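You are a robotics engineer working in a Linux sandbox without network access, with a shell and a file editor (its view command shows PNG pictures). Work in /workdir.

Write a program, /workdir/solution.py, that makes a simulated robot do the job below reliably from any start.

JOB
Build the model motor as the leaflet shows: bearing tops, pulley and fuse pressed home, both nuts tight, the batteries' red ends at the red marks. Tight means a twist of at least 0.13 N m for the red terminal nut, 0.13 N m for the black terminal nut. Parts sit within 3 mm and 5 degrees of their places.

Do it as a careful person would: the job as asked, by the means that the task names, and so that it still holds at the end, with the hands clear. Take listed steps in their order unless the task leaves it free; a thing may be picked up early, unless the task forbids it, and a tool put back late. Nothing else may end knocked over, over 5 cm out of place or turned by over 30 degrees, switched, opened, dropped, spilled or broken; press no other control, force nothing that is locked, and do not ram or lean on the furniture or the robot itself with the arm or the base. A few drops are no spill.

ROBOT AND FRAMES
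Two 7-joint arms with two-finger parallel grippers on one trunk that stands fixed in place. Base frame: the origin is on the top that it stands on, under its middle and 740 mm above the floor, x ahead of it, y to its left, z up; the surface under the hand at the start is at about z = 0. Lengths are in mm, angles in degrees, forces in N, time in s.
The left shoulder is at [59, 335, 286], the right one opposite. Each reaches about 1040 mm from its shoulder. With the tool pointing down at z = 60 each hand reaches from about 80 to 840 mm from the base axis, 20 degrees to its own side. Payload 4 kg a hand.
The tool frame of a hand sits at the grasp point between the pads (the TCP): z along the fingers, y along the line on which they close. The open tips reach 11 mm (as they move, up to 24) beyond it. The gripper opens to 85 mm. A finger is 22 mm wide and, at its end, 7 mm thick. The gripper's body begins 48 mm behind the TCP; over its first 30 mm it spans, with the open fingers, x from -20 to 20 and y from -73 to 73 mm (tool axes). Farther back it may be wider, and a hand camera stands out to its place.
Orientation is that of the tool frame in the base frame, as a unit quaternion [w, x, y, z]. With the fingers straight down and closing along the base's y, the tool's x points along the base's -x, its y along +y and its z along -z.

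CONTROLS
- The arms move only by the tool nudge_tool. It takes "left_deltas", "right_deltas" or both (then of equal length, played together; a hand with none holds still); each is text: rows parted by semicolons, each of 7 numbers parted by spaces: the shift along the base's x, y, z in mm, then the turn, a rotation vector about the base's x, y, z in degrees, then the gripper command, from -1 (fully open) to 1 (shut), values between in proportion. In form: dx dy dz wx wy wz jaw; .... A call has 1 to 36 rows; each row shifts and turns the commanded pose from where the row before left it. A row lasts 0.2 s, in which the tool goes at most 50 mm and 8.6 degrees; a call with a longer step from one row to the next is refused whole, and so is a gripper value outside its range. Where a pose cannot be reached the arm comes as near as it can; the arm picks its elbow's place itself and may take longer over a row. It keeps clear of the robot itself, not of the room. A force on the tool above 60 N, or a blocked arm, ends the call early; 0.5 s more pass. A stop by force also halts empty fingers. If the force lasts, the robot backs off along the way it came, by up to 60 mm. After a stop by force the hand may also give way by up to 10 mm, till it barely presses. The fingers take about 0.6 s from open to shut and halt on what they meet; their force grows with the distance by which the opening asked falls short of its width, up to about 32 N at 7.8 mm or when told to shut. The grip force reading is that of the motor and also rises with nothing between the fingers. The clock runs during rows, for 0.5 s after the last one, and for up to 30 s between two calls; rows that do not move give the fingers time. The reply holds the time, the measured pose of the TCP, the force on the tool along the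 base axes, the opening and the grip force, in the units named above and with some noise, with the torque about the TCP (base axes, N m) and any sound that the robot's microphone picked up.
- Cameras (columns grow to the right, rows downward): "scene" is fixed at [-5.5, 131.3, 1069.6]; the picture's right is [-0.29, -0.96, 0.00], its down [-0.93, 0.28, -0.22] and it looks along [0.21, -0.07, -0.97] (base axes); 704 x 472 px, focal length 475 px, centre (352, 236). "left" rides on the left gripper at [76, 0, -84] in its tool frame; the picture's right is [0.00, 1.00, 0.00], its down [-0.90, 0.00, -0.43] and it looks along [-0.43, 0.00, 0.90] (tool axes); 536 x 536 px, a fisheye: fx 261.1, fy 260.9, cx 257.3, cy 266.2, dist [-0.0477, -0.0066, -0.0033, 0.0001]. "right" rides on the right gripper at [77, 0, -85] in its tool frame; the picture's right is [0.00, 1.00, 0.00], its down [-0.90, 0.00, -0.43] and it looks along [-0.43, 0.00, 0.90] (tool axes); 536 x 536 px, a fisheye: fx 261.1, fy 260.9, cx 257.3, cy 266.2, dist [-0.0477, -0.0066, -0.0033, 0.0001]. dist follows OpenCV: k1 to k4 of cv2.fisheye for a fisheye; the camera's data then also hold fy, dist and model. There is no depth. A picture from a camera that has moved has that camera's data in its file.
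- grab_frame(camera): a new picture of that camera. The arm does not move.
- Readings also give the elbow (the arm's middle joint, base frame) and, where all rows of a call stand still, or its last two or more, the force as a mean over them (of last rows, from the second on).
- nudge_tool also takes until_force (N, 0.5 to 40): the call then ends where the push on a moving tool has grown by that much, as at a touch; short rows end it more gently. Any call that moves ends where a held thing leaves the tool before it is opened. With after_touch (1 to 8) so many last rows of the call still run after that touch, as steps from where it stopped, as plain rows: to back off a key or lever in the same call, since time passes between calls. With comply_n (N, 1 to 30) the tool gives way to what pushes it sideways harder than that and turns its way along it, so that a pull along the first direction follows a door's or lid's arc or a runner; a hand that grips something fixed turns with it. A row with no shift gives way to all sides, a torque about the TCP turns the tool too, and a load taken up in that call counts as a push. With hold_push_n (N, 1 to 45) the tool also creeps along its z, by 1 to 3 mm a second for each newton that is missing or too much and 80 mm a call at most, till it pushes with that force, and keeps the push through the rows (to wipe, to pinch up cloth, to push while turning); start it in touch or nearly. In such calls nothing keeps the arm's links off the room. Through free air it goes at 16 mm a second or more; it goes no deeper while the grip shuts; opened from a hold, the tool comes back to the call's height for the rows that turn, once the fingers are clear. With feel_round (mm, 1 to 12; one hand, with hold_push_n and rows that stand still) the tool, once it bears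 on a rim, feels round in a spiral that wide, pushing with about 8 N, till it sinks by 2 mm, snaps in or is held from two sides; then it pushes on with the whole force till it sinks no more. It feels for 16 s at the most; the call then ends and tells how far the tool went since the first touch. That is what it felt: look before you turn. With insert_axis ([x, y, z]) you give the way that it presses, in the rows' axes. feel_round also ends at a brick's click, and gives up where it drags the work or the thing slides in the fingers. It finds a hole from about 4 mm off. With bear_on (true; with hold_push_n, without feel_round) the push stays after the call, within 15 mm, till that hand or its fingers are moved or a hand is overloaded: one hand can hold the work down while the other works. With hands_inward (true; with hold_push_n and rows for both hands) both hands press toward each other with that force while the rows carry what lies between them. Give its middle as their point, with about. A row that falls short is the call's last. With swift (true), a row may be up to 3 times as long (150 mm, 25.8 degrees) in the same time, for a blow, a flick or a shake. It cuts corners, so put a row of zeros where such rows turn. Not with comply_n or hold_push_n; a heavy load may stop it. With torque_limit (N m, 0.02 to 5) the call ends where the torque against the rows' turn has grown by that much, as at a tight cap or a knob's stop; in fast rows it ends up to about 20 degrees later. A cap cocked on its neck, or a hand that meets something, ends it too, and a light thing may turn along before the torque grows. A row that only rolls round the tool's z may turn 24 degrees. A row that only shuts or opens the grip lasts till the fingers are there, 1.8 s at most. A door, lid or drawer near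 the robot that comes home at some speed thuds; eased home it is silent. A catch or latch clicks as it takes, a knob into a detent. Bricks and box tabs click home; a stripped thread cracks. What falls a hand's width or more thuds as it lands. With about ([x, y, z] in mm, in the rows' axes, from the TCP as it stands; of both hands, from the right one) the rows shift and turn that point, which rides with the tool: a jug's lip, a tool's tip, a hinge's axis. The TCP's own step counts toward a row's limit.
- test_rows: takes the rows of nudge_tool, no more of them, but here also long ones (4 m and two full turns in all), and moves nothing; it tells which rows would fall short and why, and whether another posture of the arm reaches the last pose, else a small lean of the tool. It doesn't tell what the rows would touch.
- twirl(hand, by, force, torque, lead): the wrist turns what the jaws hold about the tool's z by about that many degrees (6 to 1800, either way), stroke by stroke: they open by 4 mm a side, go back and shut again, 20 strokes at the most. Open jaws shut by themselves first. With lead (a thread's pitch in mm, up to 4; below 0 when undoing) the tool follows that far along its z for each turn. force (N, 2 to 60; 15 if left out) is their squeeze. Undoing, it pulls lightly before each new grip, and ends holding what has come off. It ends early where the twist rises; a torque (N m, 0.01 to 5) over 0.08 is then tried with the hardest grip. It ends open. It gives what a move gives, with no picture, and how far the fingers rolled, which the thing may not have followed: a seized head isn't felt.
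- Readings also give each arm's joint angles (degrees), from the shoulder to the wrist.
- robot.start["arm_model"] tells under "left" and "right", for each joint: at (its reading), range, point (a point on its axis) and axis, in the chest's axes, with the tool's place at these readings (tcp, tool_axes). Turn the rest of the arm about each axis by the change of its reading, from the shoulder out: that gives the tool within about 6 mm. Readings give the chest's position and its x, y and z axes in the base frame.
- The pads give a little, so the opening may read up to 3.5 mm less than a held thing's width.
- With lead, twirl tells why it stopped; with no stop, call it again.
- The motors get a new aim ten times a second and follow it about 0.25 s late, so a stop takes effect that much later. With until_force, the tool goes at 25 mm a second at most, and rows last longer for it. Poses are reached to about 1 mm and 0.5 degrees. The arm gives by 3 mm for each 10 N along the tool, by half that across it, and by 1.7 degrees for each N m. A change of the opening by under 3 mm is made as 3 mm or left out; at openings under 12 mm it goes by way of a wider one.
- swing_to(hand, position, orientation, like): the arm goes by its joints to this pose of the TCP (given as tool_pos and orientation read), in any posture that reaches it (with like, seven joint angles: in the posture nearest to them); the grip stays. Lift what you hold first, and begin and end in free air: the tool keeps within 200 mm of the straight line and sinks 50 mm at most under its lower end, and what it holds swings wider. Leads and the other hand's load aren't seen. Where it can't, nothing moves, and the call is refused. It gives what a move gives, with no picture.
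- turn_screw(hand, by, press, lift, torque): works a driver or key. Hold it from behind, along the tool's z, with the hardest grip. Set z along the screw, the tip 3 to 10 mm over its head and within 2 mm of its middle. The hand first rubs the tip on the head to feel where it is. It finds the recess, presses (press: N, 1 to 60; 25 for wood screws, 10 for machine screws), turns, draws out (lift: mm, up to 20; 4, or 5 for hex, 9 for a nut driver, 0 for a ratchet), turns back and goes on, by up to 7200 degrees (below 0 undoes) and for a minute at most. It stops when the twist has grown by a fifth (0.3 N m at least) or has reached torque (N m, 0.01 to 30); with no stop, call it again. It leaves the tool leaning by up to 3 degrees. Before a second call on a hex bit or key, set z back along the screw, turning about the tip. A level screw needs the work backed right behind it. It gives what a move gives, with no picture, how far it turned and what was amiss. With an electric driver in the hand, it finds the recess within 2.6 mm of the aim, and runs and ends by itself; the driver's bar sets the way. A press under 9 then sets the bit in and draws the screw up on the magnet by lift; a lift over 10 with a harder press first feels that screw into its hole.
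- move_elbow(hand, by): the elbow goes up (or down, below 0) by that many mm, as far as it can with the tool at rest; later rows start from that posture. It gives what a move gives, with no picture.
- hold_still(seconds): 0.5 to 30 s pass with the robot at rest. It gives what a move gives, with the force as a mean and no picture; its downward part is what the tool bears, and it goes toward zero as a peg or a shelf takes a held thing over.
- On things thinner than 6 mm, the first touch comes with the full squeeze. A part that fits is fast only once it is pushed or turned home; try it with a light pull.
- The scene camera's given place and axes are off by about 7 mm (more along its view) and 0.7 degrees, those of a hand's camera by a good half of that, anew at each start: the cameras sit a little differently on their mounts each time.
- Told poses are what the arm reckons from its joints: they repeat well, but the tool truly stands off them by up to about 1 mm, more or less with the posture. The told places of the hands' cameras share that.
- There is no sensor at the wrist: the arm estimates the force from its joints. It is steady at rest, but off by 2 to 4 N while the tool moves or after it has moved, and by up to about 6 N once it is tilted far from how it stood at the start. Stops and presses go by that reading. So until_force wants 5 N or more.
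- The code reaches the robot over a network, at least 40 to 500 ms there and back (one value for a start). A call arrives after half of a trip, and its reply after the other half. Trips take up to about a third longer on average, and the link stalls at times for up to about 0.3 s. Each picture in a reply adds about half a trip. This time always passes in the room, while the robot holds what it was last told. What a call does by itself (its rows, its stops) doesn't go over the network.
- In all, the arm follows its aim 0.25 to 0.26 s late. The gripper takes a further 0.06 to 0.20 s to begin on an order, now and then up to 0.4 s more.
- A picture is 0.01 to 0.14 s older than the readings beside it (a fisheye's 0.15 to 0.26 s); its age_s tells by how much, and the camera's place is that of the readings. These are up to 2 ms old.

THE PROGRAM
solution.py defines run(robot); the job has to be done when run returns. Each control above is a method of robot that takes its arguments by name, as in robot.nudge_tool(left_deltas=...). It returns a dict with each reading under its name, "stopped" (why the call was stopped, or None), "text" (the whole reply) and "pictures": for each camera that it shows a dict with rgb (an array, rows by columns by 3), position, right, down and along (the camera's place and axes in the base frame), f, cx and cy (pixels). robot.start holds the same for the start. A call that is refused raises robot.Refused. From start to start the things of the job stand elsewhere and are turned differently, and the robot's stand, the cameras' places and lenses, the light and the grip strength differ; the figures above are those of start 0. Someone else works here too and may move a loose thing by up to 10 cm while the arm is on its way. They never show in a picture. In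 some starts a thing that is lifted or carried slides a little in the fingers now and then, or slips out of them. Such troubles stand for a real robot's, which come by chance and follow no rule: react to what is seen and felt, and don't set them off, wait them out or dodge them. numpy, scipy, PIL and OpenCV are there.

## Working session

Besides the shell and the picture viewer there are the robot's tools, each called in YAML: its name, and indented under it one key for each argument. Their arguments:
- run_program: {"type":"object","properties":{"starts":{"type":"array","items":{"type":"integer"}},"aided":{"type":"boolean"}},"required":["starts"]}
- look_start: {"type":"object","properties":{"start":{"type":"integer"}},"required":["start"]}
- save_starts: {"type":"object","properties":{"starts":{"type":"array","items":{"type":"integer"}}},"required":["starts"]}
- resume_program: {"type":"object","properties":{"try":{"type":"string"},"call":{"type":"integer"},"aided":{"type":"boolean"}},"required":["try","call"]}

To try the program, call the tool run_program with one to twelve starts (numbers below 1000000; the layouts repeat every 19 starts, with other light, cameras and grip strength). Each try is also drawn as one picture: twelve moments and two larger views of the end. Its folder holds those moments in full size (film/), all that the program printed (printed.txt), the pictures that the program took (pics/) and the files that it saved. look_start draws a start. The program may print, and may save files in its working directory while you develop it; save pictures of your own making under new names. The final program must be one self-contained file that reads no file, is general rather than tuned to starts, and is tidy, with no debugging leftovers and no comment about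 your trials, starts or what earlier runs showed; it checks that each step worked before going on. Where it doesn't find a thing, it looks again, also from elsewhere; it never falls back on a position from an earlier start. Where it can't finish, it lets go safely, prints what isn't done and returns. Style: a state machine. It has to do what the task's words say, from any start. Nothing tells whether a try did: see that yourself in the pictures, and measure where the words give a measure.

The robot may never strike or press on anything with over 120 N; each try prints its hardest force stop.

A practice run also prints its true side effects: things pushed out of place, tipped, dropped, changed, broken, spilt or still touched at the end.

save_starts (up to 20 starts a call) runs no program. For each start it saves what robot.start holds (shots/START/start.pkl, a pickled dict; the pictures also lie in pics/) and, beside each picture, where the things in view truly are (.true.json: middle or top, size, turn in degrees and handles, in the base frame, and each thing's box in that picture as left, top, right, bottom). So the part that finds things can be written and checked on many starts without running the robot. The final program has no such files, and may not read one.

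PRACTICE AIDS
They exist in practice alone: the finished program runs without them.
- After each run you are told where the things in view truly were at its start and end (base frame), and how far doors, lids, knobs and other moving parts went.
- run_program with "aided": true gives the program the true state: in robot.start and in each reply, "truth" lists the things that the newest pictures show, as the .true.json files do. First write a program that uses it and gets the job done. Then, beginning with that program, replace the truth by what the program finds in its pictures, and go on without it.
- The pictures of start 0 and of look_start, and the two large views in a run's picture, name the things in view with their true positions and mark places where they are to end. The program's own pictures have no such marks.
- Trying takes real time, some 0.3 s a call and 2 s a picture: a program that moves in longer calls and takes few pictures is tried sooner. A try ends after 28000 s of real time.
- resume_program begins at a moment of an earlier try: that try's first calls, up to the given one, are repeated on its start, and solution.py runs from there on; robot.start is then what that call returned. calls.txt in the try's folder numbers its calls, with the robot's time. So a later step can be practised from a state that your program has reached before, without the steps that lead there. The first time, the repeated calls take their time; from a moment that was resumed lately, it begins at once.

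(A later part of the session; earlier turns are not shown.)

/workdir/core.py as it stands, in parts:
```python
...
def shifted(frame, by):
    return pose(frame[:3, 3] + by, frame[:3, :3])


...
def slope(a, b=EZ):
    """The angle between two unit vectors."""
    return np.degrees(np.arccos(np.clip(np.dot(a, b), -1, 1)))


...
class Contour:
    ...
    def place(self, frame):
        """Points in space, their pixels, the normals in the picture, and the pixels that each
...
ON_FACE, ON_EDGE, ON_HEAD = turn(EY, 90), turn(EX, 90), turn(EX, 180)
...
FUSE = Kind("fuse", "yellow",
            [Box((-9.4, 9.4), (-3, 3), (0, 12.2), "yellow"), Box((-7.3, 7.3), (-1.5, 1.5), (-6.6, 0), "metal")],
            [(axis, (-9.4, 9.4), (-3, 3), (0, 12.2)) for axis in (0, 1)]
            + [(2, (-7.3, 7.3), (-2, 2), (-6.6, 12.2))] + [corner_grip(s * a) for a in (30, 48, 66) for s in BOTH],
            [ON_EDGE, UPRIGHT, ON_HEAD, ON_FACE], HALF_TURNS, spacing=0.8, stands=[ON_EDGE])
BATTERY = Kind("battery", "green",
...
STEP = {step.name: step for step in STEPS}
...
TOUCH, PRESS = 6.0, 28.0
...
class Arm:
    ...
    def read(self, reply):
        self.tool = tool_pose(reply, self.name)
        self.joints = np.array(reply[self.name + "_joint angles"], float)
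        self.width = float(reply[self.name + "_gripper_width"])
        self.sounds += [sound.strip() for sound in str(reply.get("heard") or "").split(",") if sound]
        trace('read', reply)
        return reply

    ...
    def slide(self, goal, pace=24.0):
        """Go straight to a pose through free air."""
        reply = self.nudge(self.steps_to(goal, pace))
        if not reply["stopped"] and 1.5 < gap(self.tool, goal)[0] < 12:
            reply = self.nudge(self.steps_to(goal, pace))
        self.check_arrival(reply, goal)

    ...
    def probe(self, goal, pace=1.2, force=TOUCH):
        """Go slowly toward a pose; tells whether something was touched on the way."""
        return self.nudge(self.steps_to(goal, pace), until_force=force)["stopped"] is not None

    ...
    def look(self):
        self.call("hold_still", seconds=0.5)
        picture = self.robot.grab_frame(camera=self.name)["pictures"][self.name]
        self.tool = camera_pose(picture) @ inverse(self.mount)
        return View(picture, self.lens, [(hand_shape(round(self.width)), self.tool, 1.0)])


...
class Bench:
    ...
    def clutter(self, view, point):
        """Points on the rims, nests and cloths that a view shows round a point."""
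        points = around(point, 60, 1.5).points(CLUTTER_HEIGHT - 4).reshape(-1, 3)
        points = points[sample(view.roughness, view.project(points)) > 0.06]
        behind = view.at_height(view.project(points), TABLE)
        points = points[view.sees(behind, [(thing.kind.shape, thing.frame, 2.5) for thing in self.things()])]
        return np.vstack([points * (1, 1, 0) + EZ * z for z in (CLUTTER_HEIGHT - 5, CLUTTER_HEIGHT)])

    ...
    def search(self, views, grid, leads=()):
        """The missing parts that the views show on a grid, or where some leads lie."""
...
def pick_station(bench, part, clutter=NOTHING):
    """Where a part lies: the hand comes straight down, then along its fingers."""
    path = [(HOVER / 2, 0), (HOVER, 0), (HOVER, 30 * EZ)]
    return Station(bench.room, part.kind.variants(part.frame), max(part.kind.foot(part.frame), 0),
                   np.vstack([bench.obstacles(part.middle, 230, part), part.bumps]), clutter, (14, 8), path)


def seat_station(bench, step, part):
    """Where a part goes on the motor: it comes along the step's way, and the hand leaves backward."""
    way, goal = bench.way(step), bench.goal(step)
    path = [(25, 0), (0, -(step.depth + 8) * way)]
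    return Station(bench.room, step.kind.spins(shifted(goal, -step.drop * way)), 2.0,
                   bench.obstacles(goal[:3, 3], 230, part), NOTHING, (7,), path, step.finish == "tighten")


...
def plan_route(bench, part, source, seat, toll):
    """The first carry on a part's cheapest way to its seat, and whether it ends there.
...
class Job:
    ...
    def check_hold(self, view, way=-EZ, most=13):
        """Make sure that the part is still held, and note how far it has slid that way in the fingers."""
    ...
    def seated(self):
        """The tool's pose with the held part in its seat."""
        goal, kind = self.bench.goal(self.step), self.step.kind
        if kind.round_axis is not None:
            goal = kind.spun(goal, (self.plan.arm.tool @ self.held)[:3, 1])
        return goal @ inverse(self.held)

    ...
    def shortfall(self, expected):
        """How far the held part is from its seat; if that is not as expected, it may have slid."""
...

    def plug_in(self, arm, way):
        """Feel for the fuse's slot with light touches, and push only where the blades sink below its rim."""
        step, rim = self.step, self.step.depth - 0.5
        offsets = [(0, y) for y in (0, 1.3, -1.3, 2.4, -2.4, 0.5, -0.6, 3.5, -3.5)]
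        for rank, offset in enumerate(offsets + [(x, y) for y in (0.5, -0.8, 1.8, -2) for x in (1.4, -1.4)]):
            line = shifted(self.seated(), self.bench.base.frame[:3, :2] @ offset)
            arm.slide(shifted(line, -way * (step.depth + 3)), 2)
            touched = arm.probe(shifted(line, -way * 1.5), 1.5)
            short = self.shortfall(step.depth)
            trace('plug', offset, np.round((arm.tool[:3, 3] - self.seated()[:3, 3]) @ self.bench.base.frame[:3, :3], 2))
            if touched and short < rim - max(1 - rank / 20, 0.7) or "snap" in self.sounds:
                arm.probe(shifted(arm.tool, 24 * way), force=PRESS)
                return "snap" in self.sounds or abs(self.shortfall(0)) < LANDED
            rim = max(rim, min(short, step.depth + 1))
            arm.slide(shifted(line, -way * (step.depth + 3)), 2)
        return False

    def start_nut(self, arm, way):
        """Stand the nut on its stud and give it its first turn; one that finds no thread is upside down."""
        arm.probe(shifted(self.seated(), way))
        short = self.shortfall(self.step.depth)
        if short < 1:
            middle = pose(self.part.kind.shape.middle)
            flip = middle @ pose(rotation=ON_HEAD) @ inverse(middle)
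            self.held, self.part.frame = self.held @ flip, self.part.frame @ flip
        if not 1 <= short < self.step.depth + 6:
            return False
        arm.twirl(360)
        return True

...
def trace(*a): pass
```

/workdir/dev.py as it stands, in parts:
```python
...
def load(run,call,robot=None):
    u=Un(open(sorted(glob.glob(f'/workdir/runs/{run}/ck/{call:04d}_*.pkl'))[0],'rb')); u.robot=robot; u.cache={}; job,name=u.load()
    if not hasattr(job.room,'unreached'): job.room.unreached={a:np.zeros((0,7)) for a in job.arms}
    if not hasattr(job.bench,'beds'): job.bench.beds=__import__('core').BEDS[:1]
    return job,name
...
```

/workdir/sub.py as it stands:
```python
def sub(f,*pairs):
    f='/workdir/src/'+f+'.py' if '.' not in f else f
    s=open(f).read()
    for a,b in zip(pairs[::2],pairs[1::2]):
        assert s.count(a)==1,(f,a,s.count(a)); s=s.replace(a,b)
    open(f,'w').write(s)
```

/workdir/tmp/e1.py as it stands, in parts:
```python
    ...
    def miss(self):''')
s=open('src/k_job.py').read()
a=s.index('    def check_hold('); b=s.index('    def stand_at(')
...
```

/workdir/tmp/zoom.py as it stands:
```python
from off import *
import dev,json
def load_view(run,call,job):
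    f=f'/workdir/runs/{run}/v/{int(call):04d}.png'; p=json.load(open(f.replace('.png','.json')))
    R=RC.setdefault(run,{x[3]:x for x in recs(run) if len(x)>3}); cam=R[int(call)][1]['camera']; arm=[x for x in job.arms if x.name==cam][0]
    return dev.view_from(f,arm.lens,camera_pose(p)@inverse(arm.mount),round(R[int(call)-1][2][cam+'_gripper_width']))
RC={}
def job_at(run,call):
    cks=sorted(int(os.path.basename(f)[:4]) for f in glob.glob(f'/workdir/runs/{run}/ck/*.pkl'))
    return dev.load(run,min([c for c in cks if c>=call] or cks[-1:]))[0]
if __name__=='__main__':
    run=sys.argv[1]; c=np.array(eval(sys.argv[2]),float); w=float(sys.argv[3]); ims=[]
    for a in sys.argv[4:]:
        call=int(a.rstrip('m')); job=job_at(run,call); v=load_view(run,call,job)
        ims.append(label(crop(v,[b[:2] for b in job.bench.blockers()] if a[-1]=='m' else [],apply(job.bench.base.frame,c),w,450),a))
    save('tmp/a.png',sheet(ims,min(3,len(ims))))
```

View /workdir/tmp/a.png

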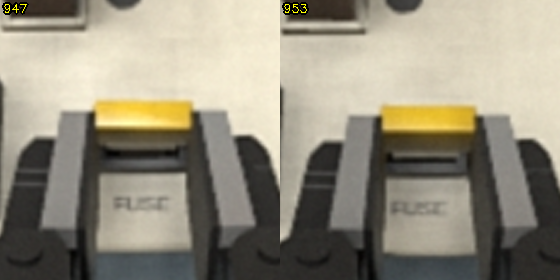

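```bash
cd /workdir && cat > tmp/plugs2.py <<'EOF'
import glob,re,sys
for f in sorted(glob.glob('runs/0[12]*/log.txt')):
    L=open(f).read().split('\n'); out=[]; cur=None; lean=None; infuse=False
    for l in L:
        m=re.match(r'\[(\d+) \d+s\] (.*)',l)
        if not m: continue
        t=m.group(2)
        if t.startswith('=='):
            infuse=t.endswith(' fuse')
            if t=='== insert fuse': cur=[m.group(1),lean]; out.append(cur)
            elif cur is not None and not infuse: cur=None
            elif cur is not None and t.split()[1] in('press',): cur.append('press')
        if infuse and t.startswith('plan') and re.search(r'\[\d+, \d+\]',t): lean=t.split()[1][0]+re.search(r'\[\d+, \d+\]',t).group(0).replace(' ','')
        if cur is not None:
            if t.startswith('short'): cur.append('s'+t.split()[1]+re.sub(r'\s+',',',(re.findall(r'\[\s*(.*?)\s*\]',t) or [''])[-1]).join('()'))
            if t.startswith('HEARD'): cur.append(t[6:].upper())
            if t.startswith('TROUBLE'): cur.append('X:'+t[8:30])
    for o in out:
        if len(o)>2: print(f[5:-8].replace('start',''),*o)
EOF
python tmp/plugs2.py | cut -c1-190 | tail -62
```

```text
020_28 850 r[45,45] s5.5(0.49,0.19) s1.3(-0.87,-0.69) SNAP X:the right arm fell 30 
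021_19 925 l[52,38] s6.1(0.61,-0.36) SNAP s-4.0(-0.46,-2.05)
021_22 803 r[52,38] s6.7(0.02,-0.27) s-7.4(1.94,-8.36) X:the part would not go  X:there is no free spot  X:there is no free spot  X:there is no free spot  X:there is no free spot  X:there is
021_33 804 l[60,30] s5.8(0.34,0.32) SNAP s-1.6(-0.63,-1.53)
022_22 898 r[52,38] s5.7(0.4,0.4) SNAP s-3.2(0.41,-1.32)
022_25 919 l[60,30] s-8.2(-0.1,-0.25) X:the part would not go 
022_25 971 l[60,30] s6.9(0.37,-0.52) SNAP s-3.7(-1.22,-2.14)
022_34 849 r[60,30] s6.4(0.15,0.25) SNAP s-1.2(-1.3,-0.55)
022_35 794 r[53,37] s7.1(0.26,0.09) SNAP s-3.0(0.05,1.19)
022_36 772 l[52,38] X:the base is not to be 
022_36 816 l[60,30] s-8.7(-0.14,-0.12) X:the part would not go  X:the part is not where  X:the fingers did not cl X:the part is not where  THUD X:the left arm fell 0 mm
022_36 1014 l[45,45] s5.8(0.23,0.13) SNAP s-3.1(0.42,-1.6) X:the left arm fell 83 m X:the left arm fell 70 m X:the left arm fell 60 m X:the left arm fell 48 m
022_37 837 r[60,30] s6.5(0.3,0.11) SNAP s-2.3(1.97,1.91) X:the right arm fell 25  X:the right arm fell 18 
023_39 771 r[52,37] s6.5(0.06,0.39) SNAP s-3.2(0.87,2.68)
023_40 975 r[46,45] s9.2(1.2,0.37) s-0.0(5.15,0.14) X:the part is not in its
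023_40 1033 l[5,0] s4.0(0.01,-0.13) s1.6(3.94,-0.5) X:the part is not in its
023_40 1094 l[5,8] s4.9(-0.19,-0.68) s3.7(3.01,2.45) s-0.9(0.63,6.14) SNAP
023_43 877 r[52,37] s6.1(0.32,0.67) SNAP s-2.7(0.18,1.45)
023_45 975 r[53,37] s6.0(0.37,-0.31) SNAP s-3.5(1.35,3.)
023_47 1005 l[52,37] s6.2(-0.18,-0.08) SNAP s-2.4(-2.8,1.48)
023_48 877 r[53,37] s6.7(0.43,0.37) SNAP s-1.0(-0.47,0.44)
025_57 1104 l[30,60] s2.0(0.17,0.46) SNAP s-3.6(-0.24,-0.22)
025_61 1041 r[60,30] s6.1(0.46,-0.56) SNAP s-2.5(-0.31,0.86)
025_74 753 l[52,37] s6.0(0.76,-0.31) SNAP s-0.9(0.75,-0.88)
026_60 789 r[60,30] s7.1(0.95,-0.45) SNAP s-1.8(-0.65,-0.76)
026_62 768 r[60,30] s6.2(0.07,-0.3) SNAP s-1.5(-0.61,0.35)
026_65 903 r[53,38] s5.8(0.27,0.16) SNAP s-0.1(-0.12,0.92)
026_68 795 l[52,37] s5.9(0.78,-0.29) SNAP s-0.5(-0.17,-0.31)
026_69 835 l[52,38] s6.2(-0.17,0.29) SNAP s0.1(0.3,-1.15)
026_70 891 l[52,37] s5.8(0.53,-0.7) SNAP s-1.1(0.52,-0.87)
026_71 756 l[60,30] s6.4(0.23,-0.86) s-4.0(-0.27,-4.35) press X:the fingertips met not press X:the fingertips met not press X:the fingertips met not press X:the fingertips met not press X:th
026_73 819 r[52,37] s6.2(-0.09,0.64) SNAP s-2.0(-0.69,0.58)
029_71 756 None s6.3(0.01,0.04) s6.1(0.71,0.84) s6.4(0.01,-1.06) s6.3(0.11,0.34) s4.7(0.51,2.14) SNAP
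```

```bash
cd /workdir && python - <<'EOF'
from sub import sub
sub('e_kit','HALF_TURNS, spacing=0.8, stands=[ON_EDGE])','HALF_TURNS, spacing=0.8, stands=[ON_EDGE, ON_FACE])')
s=open('src/k_job.py').read()
i=s.index('    def plug_in('); j=s.index('    def start_nut(')
s=s[:i]+'''    def plug_in(self, arm, way):
        """Push the fuse down over the middle of its slot, and then beside that, till it snaps in and stays."""
        step = self.step
        for offset in ((0, 0), (0, 1.6), (0, -1.6), (1.4, 0.4), (-1.4, 0.4)):
            line = shifted(self.seated(), self.bench.base.frame[:3, :2] @ offset)
            arm.slide(shifted(line, -way * (step.depth + 6)), 2)
            if arm.probe(shifted(line, -way * 2), 1.5):
                trace('plug', offset, np.round((arm.tool[:3, 3] - self.seated()[:3, 3]) @ self.bench.base.frame[:3, :3], 2))
                for _ in range(3):
                    arm.probe(shifted(arm.tool, 24 * way), force=PRESS)
                    trace('pushed', np.round((arm.tool[:3, 3] - self.seated()[:3, 3]) @ self.bench.base.frame[:3, :3], 2), self.sounds)
                    if self.sounds[-1:] != ["pop"] and ("snap" not in self.sounds or self.shortfall(0) < 4):
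                        break
            if "snap" in self.sounds:
                return True
            arm.slide(shifted(arm.tool, line[:3, 3] - arm.tool[:3, 3]) if False else shifted(arm.tool, -way * (step.depth + 6 - (self.seated() - arm.tool)[:3, 3] @ way)), 2)
            self.check_hold(arm.look())
        return False

'''+s[j:]
s=s.replace('''arm.slide(shifted(arm.tool, line[:3, 3] - arm.tool[:3, 3]) if False else shifted(arm.tool, -way * (step.depth + 6 - (self.seated() - arm.tool)[:3, 3] @ way)), 2)''','''arm.slide(shifted(arm.tool, way * ((line - arm.tool)[:3, 3] @ way - step.depth - 6)), 2)''')
open('src/k_job.py','w').write(s)
EOF
cat > tmp/f129.py <<'EOF'
from zoom import *
import core
def tr(*a):
    if a[0] in('first','stop'): print('   ',*a)
core.trace=tr
for run,call in [a.split(':') for a in sys.argv[1:]]:
    job,n=dev.load(run,int(call)); print(run,n)
    b=job.bench; room=job.room; t=time.time()
    step=STEP['fuse']; part=[p for p in b.loose if p.kind is FUSE][0]
    plan,direct=plan_route(b,part,pick_station(b,part,b.clutter(job.sights[0],part.middle)),seat_station(b,step,part),0.8+job.regrasps['fuse'])
    print(plan.arm.name,round(plan.cost,2),round(plan.width,1),[round(slope(-(s.frame@plan.grasp)[:3,2])) for s in (plan.pick,plan.place)],np.round(plan.grasp[:3,:],1).tolist(),np.round(plan.place.frame[2,:3]),direct,round(time.time()-t),'s')
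EOF
./py tmp/f129.py 038_start129:837 038_start129:877 038_start124:649 038_start127:893
```

```text
038_start129 prepare
    first 0.0 None
    stop [-1.  0.  0.] [141.  92.] 4.17
    stop [-1.  0.  0.] [141.  92.] 4.3
    stop [-1.  0.  0.] [396. -61.] 4.28
    stop [-1.  0.  0.] [396. -61.] 5.07
    stop [-1.  0.  0.] [126. -40.] 4.1
    stop [-1.  0.  0.] [126. -40.] 4.17
    first 4.9 None
    first 4.97 None
    first 4.97 None
    first 5.08 None
    first 5.1 None
    first 5.87 None
    stop [0. 1. 0.] [144.  95.] 6.41
    stop [0. 1. 0.] [144.  95.] 6.45
    stop [0. 1. 0.] [129. -37.] 6.19
    stop [0. 1. 0.] [129. -37.] 6.36
    stop [-1.  0.  0.] [141.  92.] 0.78
    stop [-1.  0.  0.] [141.  92.] 0.78
    stop [-1.  0.  0.] [396. -61.] 0.49
    stop [-1.  0.  0.] [396. -61.] 0.66
    stop [-1.  0.  0.] [126. -40.] 0.49
    stop [-1.  0.  0.] [127. -41.] 0.49
    first 5.99 None
    first 5.99 None
    first 5.99 None
    first 6.09 None
    first 6.16 None
    first 6.16 None
    first 10.44 2.32
    first 10.81 None
    first 10.9 None
    first 10.99 None
left 2.32 18.8 [0, 0] [[0.0, -1.0, 0.0, 0.0], [0.0, 0.0, 1.0, -22.5], [-1.0, 0.0, 0.0, 6.1]] [ 0. -1.  0.] False 58 s
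038_start129 prepare
    first 0.0 None
    stop [-1.  0.  0.] [135.  20.] 4.17
    stop [-1.  0.  0.] [135.  20.] 4.36
    stop [-1.  0.  0.] [396. -61.] 4.28
    stop [-1.  0.  0.] [396. -61.] 5.07
    stop [-1.  0.  0.] [408.  83.] 4.94
    stop [-1.  0.  0.] [408.  83.] 6.22
    first 5.97 None
    first 6.08 None
    first 6.16 None
    first 6.74 None
    first 6.87 None
    first 9.1 None
    stop [-1.  0.  0.] [135.  20.] 0.7
    stop [-1.  0.  0.] [135.  20.] 0.71
    stop [-1.  0.  0.] [396. -61.] 0.7
    stop [-1.  0.  0.] [396. -61.] 0.7
    stop [-1.  0.  0.] [408.  83.] 0.72
    stop [-1.  0.  0.] [408.  83.] 0.79
    first 8.19 None
    first 8.19 None
    first 8.19 None
    first 8.2 None
    first 8.2 None
    first 8.25 None
right 1.98 18.8 [0, 0] [[0.0, -1.0, 0.0, 0.0], [0.0, 0.0, 1.0, -22.5], [-1.0, 0.0, 0.0, 6.1]] [ 0. -1.  0.] False 60 s
038_start124 prepare
    first 0.0 None
    stop [0. 1. 0.] [201. 116.] 5.35
    stop [0. 1. 0.] [201. 116.] 5.5
    stop [0. 1. 0.] [177. -61.] 5.2
    stop [0. 1. 0.] [177. -61.] 5.2
    stop [0. 1. 0.] [ 150. -190.] 5.2
    stop [0. 1. 0.] [ 150. -190.] 5.2
    stop [-1.  0.  0.] [198. 113.] 3.96
    stop [-1.  0.  0.] [198. 113.] 4.15
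    stop [-1.  0.  0.] [174. -64.] 4.01
    stop [-1.  0.  0.] [174. -65.] 4.14
    stop [-1.  0.  0.] [ 147. -193.] 3.85
    stop [-1.  0.  0.] [ 148. -194.] 3.85
    first 4.65 None
    first 4.65 10.01
    first 4.76 9.15
    first 4.81 9.4
    first 4.94 9.15
    first 4.95 9.34
    first 6.0 2.39
    first 6.0 None
    first 6.0 None
    first 6.0 None
    first 6.15 None
    first 6.31 None
left 2.39 18.8 [0, 0] [[0.0, 1.0, 0.0, 0.0], [-0.0, 0.0, -1.0, 22.5], [-1.0, 0.0, 0.0, 1.4]] [0. 1. 0.] False 34 s
038_start127 prepare
    first 0.0 9.05
    stop [0. 1. 0.] [420.   2.] 5.33
    stop [0. 1. 0.] [420.   2.] 5.72
    stop [0. 1. 0.] [ 426. -130.] 5.72
    stop [0. 1. 0.] [ 426. -130.] 6.97
    stop [0. 1. 0.] [156.  62.] 5.19
    stop [0. 1. 0.] [156.  62.] 5.34
    stop [-1.  0.  0.] [417.  -1.] 5.19
    stop [-1.  0.  0.] [417.  -1.] 5.48
    stop [-1.  0.  0.] [ 423. -133.] 4.56
    stop [-1.  0.  0.] [153.  59.] 4.43
    stop [-1.  0.  0.] [153.  59.] 4.65
    first 5.23 None
    first 5.36 None
    first 5.45 None
    first 5.99 3.42
    first 5.99 None
    first 6.13 2.95
    first 6.14 None
    first 6.28 None
    first 6.84 None
    first 6.86 None
    first 9.98 None
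left 2.95 18.8 [0, 0] [[0.0, -1.0, 0.0, 0.0], [0.0, 0.0, 1.0, -23.3], [-1.0, 0.0, 0.0, -6.5]] [ 0. -1.  0.] False 41 s
```

```bash
cd /workdir && ls && wc -l src/*.py && cat stub fin py lg sl tr && ls runs | tail -20
```

```text
__pycache__
build.py
core.py
dev.py
dimfit.py
exp.py
fin
geo.py
lg
lib0.py
lib1.py
mot.py
off.py
pics
py
runs
shots
sl
solution.py
src
start0
stub
sub.py
tmp
tr
truth.py
two
   103 src/a_geom.py
    97 src/b_kin.py
   225 src/c_shape.py
   284 src/d_view.py
   216 src/e_kit.py
   261 src/f_search.py
   187 src/g_arm.py
   203 src/h_room.py
   296 src/i_bench.py
   213 src/j_grasp.py
   555 src/k_job.py
  2640 total
#!/bin/sh
cd /workdir && python build.py && printf "import sys; sys.path.insert(0,'/workdir'); import dev\ndef run(robot): dev.main(robot)\n" > solution.py
#!/bin/sh
cd /workdir && python -c "
import build; open('solution.py','w').write(build.final())" && python -c "import solution" && md5sum solution.py
#!/bin/bash
cd /workdir && python build.py >/dev/null && PYTHONPATH=$PYTHONPATH:/workdir OMP_NUM_THREADS=1 OPENBLAS_NUM_THREADS=1 python "$@"
#!/bin/bash
# lg run from to [exclude-regex]
awk -v a=${2:-0} -v b=${3:-99999} '{ if (match($0,/^\[[0-9]+ /)) n=substr($0,2,RLENGTH-2)+0; if (n>=a && n<=b) print }' /workdir/runs/$1/log.txt | grep -Ev "${4:-== (sight|prepare|approach|choose|carry|insert|recover)|steady|T part|base 0\.[5-9]}" | sed -E 's/^\[([0-9]+) [0-9]+s\]/\1/; s/array//g; s/  +/ /g; s/([0-9]\.[0-9]{2})[0-9]+/\1/g' | cut -c1-170
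#!/bin/bash
# sl run step [extra-exclude] : log from the first sight of a step
n=$(grep -m1 "== sight $2" runs/$1/log.txt | sed -E 's/^\[([0-9]+).*/\1/'); ./lg $1 $n 99999 "== (sight|prepare|approach|choose|carry|insert|recover|take)|steady|base 0\.[5-9]|stop |first|stock|T part${3:+|$3}"
#!/bin/bash
# tr run [before] : the lines before each TROUBLE
./lg $1 0 99999 "== (sight|prepare|approach|choose|carry|insert|recover|take|pick)|steady|base 0\.[5-9]|stop |first|stock" | grep -B${2:-5} TROUBLE | cut -c1-150
036_start104
036_start105
036_start106
036_start109
036_start110
036_start115
036_start116
036_start117
037_start106
038_start122
038_start123
038_start124
038_start125
038_start126
038_start127
038_start128
038_start129
039_start127
040_start127
041_start127
```

```bash
cd /workdir && cat src/j_grasp.py
```

```text
# ---------------------------------------------------------------------------
# Choosing a grasp that suits both the place where a part lies and the place where it goes
# ---------------------------------------------------------------------------

# A bearing is one orientation of the tool in a part's frame, with many places for the TCP.
Bearing = namedtuple("Bearing", "rotation width places costs")
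Stand = namedtuple("Stand", "frame opening joints")
Plan = namedtuple("Plan", "cost arm grasp width pick place")

HOVER, STEEPEST, AMPLE = 45.0, 68.0, 6.0


def clearances(rotation, places, width, points):
    """The hand's distance from the points, up to AMPLE, for TCP places in the plane between its pads."""
    local, shifts = (points - places[0]) @ rotation, (places - places[0]) @ rotation
    x, y, z = local[:, 0], np.abs(local[:, 1]), local[:, 2]
    (x0, _, z0), (x1, _, z1) = shifts.min(0) - AMPLE, shifts.max(0) + AMPLE
    least = np.full(len(places), AMPLE)
    for low, high in hand_boxes(round(2 * width) / 2):
        near = ((z < high[2] + z1) & (z > low[2] + z0) & (y > low[1] - AMPLE) & (y < high[1] + AMPLE)
                & (x < high[0] + x1) & (x > low[0] + x0))
        if near.any():
            middle, half = (low + high) / 2, (high - low) / 2
            out = np.maximum(np.abs(x[near] - middle[0] - shifts[:, :1]) - half[0],
                             np.abs(z[near] - middle[2] - shifts[:, 2:]) - half[2])
            least = np.minimum(least, np.maximum(out, np.abs(y[near] - middle[1]) - half[1]).min(1))
    return least


@lru_cache(None)
def bearings(kind):
    """The ways to hold a part, costed by how firm each is."""
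    found = []
    for (axis, *bounds, basis), sign, angle in itertools.product(kind.grips, BOTH, np.arange(0, 360, 7.5)):
        (low, high), centre = np.array(bounds, float).T, kind.shape.skin[0].mean(0) @ basis
        middle, width = (low + high) / 2, high[axis] - low[axis]
        face = np.array(list(itertools.product(
            *([middle[k]] if k == axis else ticks(low[k], high[k], (high - low).max() / 20) for k in range(3)))))
        y = sign * np.eye(3)[axis]
        rotation = axes(y, turn(y, angle) @ np.roll(y, 1))
        x, _, z = ((face - middle) @ rotation).T
        offset, depth = (a.reshape(-1, 1) for a in np.meshgrid(
            np.linspace(-1, 1, 17) * (x.max() + 7), np.geomspace(2.6, min(np.ptp(z) + 8, 22), 16)))
        inside = np.minimum(PAD_HALF_WIDTH - np.abs(x - offset), z.min() + depth - z)
        share = (inside > 0) / np.maximum((inside > 0).sum(1, keepdims=True), 1)
        touch = share @ face
        spread = np.sqrt(np.maximum(share @ (face ** 2).sum(1) - (touch ** 2).sum(1), 0))
        deepest = ((z.min() + depth - z) * (inside > 0)).max(1)
        costs = ((2.5 + 0.12 * np.linalg.norm((touch - centre)[:, :2], axis=1)) / (spread + 0.5)
                 + 0.025 * np.abs(share @ x - offset[:, 0]) + np.maximum(6 - inside.max(1), 0) / 8
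                 + 1.5 * np.maximum(1 - deepest / 16, 0) ** 2 + 0.002 * depth[:, 0] + max(width - 60, 0) / 40)
        places = middle + np.hstack([offset, 0 * offset, z.min() + depth - fingertip(width)]) @ rotation.T
        rotation, places = basis @ rotation, places @ basis.T
        usable = (inside.max(1) > 2) & (clearances(rotation, places, width + 2, kind.shape.cloud) > 0)
        if usable.any():
            found.append(Bearing(rotation, width, places[usable], costs[usable]))
    return found


class Station:
    """One end of a carry: the frames that the part may have there, and what is in the way.

    path lists where the open hand is on its way there, each as a distance back along its fingers
    and a shift; coaxial asks for a tool that stands on the part's upright axis."""

    def __init__(self, room, frames, floor, points, clutter, plays, path, coaxial=False):
        self.room, self.frames, self.floor, self.coaxial = room, np.array(frames), floor, coaxial
        self.points, self.clutter, self.plays, self.path = points, clutter, plays, path

    def leaning(self, bearing):
        """For each frame, a cost for a tool that does not point straight down; inf if it leans too far."""
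        camera_side, closing, fingers = (self.frames[:, 2, :3] @ bearing.rotation).T
        lean = np.degrees(np.arccos(np.clip(-fingers, -1, 1)))
        cost = 0.8 * (lean / 45) ** 2 + lean / 300 + 4 * np.abs(closing) + 0.3 * np.maximum(-camera_side, 0)
        return np.where((lean < (3 if self.coaxial else STEEPEST)) & (np.abs(closing) < 0.45), cost, np.inf)

    def nearness(self, frame, bearing):
        """For each place of a bearing, a cost for nearness to other things, and the best opening."""
        rotation, places = frame[:3, :3] @ bearing.rotation, apply(frame, bearing.places)
        lowest = (hand_corners(bearing.width) @ rotation[2]).min() + places[:, 2] - self.floor
        usable = (lowest > 0.6) & ((np.hypot(*bearing.places[:, :2].T) < 0.5) | (not self.coaxial))
        shut = clearances(rotation, places, bearing.width, self.points)
        swept = np.vstack([self.points] + [self.points + back * rotation[:, 2] - shift for back, shift in self.path])
        openings, costs = np.minimum(bearing.width + np.array(self.plays), FULL_OPENING), []
        for rank, opening in enumerate(openings):
            clear = np.minimum(shut, clearances(rotation, places, opening, swept))
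            low = np.minimum(*(clearances(rotation, places, w, self.clutter) for w in (bearing.width, opening)))
            cost = (1.2 * (1 - clear / AMPLE) ** 2 + 1.5 * np.clip(1 - low / 2, 0, 2.5)
                    + 0.1 * np.maximum(2.5 - lowest, 0) + 0.15 * rank)
            costs.append(np.where(usable & (clear > 0.6), cost, np.inf))
        return np.min(costs, 0), openings[np.argmin(costs, 0)]

    def stands(self, bearing, arms, limit):
        """For each arm: the least cost at each place of a bearing, and the stand that gives it."""
        leaning = self.leaning(bearing)
        frames, leaning = self.frames[leaning < limit], leaning[leaning < limit]
        tools = frames @ pose(bearing.places[bearing.costs.argmin()], bearing.rotation)
        known, result = {}, {}
        for arm in arms if len(frames) else []:
            joints, strain = self.room.postures(arm, tools)
            least = leaning + 0.5 * strain
            costs, stands = np.full(len(bearing.costs), np.inf), np.full(len(bearing.costs), None)
            for i in np.argsort(least):
                if least[i] >= min(limit, (costs + bearing.costs - bearing.costs.min()).min() + 0.2):
                    break
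                if i not in known:
                    known[i] = self.nearness(frames[i], bearing)
                for k in np.flatnonzero(least[i] + known[i][0] < costs):
                    costs[k], stands[k] = least[i] + known[i][0][k], Stand(frames[i], known[i][1][k], joints[i])
            if np.isfinite(costs).any():
                result[arm] = costs, stands
        return result


def plan_carry(kind, source, target, arms, limit=np.inf):
    """The cheapest plan to take a part from one station to another, or None."""
    options = [(b.costs.min(), source.leaning(b).min(), target.leaning(b).min(), b) for b in bearings(kind)]
    best = None
    for hold, lean_here, lean_there, bearing in sorted(options, key=lambda option: sum(option[:3])):
        if hold + lean_here + lean_there >= limit:
            break
        there = target.stands(bearing, arms, limit - hold - lean_here)
        for arm, (costs, picks) in source.stands(bearing, list(there), limit - hold - lean_there).items():
            total = bearing.costs + costs + there[arm][0]
            k = total.argmin()
            grasp, ends = pose(bearing.places[k], bearing.rotation), (picks[k], there[arm][1][k])
            if total[k] < limit and all(source.room.can_back(arm, end.joints, end.frame @ grasp, back)
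                                        for end, back in zip(ends, (HOVER, 15))):
                best, limit = Plan(total[k], arm, grasp, bearing.width, *ends), total[k] - 0.02
    return best


def pick_station(bench, part, clutter=NOTHING):
    """Where a part lies: the hand comes straight down, then along its fingers."""
    path = [(HOVER / 2, 0), (HOVER, 0), (HOVER, 30 * EZ)]
    return Station(bench.room, part.kind.variants(part.frame), max(part.kind.foot(part.frame), 0),
                   np.vstack([bench.obstacles(part.middle, 230, part), part.bumps]), clutter, (14, 8), path)


def seat_station(bench, step, part):
    """Where a part goes on the motor: it comes along the step's way, and the hand leaves backward."""
    way, goal = bench.way(step), bench.goal(step)
    path = [(25, 0), (0, -(step.depth + 8) * way)]
    return Station(bench.room, step.kind.spins(shifted(goal, -step.drop * way)), 2.0,
                   bench.obstacles(goal[:3, 3], 230, part), NOTHING, (7,), path, step.finish == "tighten")


def table_station(bench, part, frames, floor=0.5):
    """A free spot where a part may be set down in one of the given frames."""
    spot = apply(frames[0], part.kind.shape.middle)
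    return Station(bench.room, frames, floor, bench.obstacles(spot, 230, part), NOTHING, (10,), [(HOVER, 0)])


def lying(kind, rest, spot):
    """The frames of a part that rests on a spot, turned any way."""
    frames = []
    for alike in kind.alike:
        if all(slope((rest @ alike[:3, :3])[2], frame[2, :3]) > 1 for frame in frames):
            frames += [kind.resting(turn(EZ, yaw) @ rest, spot) @ alike for yaw in range(0, 360, 15)]
    return frames


def layings(bench, part):
    """Lists of frames for a part on free spots: as it may be stood, and as it lies now."""
    kind, square = part.kind, part.kind.steadied(part.frame, 40)
    rests = list(kind.stands)
    if square is not None and all(gap(kind.nearest(frame, square), square)[1] > 20
                                  for rest in rests for frame in lying(kind, rest, (0, 0, 0))):
        rests.append(square[:3, :3])
    return [lying(kind, rest, spot) for rest, spot in itertools.product(rests, bench.free_spots(part))]


def stops(bench, part, target, limit):
    """Stations on the table from which a part can be carried to a target, with the cost of that."""
    kind = part.kind
    for frames in layings(bench, part):
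        for _ in range(2):
            plan = frames and plan_carry(kind, table_station(bench, part, frames), target, bench.room.arms, limit)
            if not plan:
                break
            apart = np.array([gap(kind.nearest(frame, plan.pick.frame), plan.pick.frame)[1] for frame in frames])
            trace('stop', np.round(frames[0][2, :3]), np.round(frames[0][:2, 3]), round(plan.cost, 2))
            yield plan.cost, table_station(bench, part, list(itertools.compress(frames, apart < 5)))
            frames = list(itertools.compress(frames, apart > 20))


def plan_route(bench, part, source, seat, toll):
    """The first carry on a part's cheapest way to its seat, and whether it ends there.

    The part may be set down on the table up to twice, at a toll, to be taken anew. If even so
    there is no way, any carry to a free spot will do for a start."""
    def risk(cost):
        return share * cost + 1.5 * max(cost - 5.5, 0)

    targets, best, least = [(0.0, seat)], None, np.inf
    for share, enough in ((1.0, 3.2), (0.6, 5.6), (0.6, np.inf)):
        for ahead, target in targets:
            plan = plan_carry(part.kind, source, target, bench.room.arms, (least - ahead) / share)
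            trace('first', round(ahead, 2), plan and round(plan.cost, 2))
            if plan is not None and ahead + risk(plan.cost) < least:
                best, least = (plan, target is seat), ahead + risk(plan.cost) - 0.1
        if least < np.inf and best[0].cost < enough or enough == np.inf:
            break
        targets = sorted(((ahead + risk(cost) + toll, stop) for ahead, target in targets[:1]
                          for cost, stop in stops(bench, part, target, (least - ahead - toll - 0.3) / share)),
                         key=lambda entry: entry[0])
    if least < np.inf:
        return best
    plans = (plan_carry(part.kind, source, table_station(bench, part, frames), bench.room.arms)
             for frames in layings(bench, part))
    return next(filter(None, plans), None), False
```

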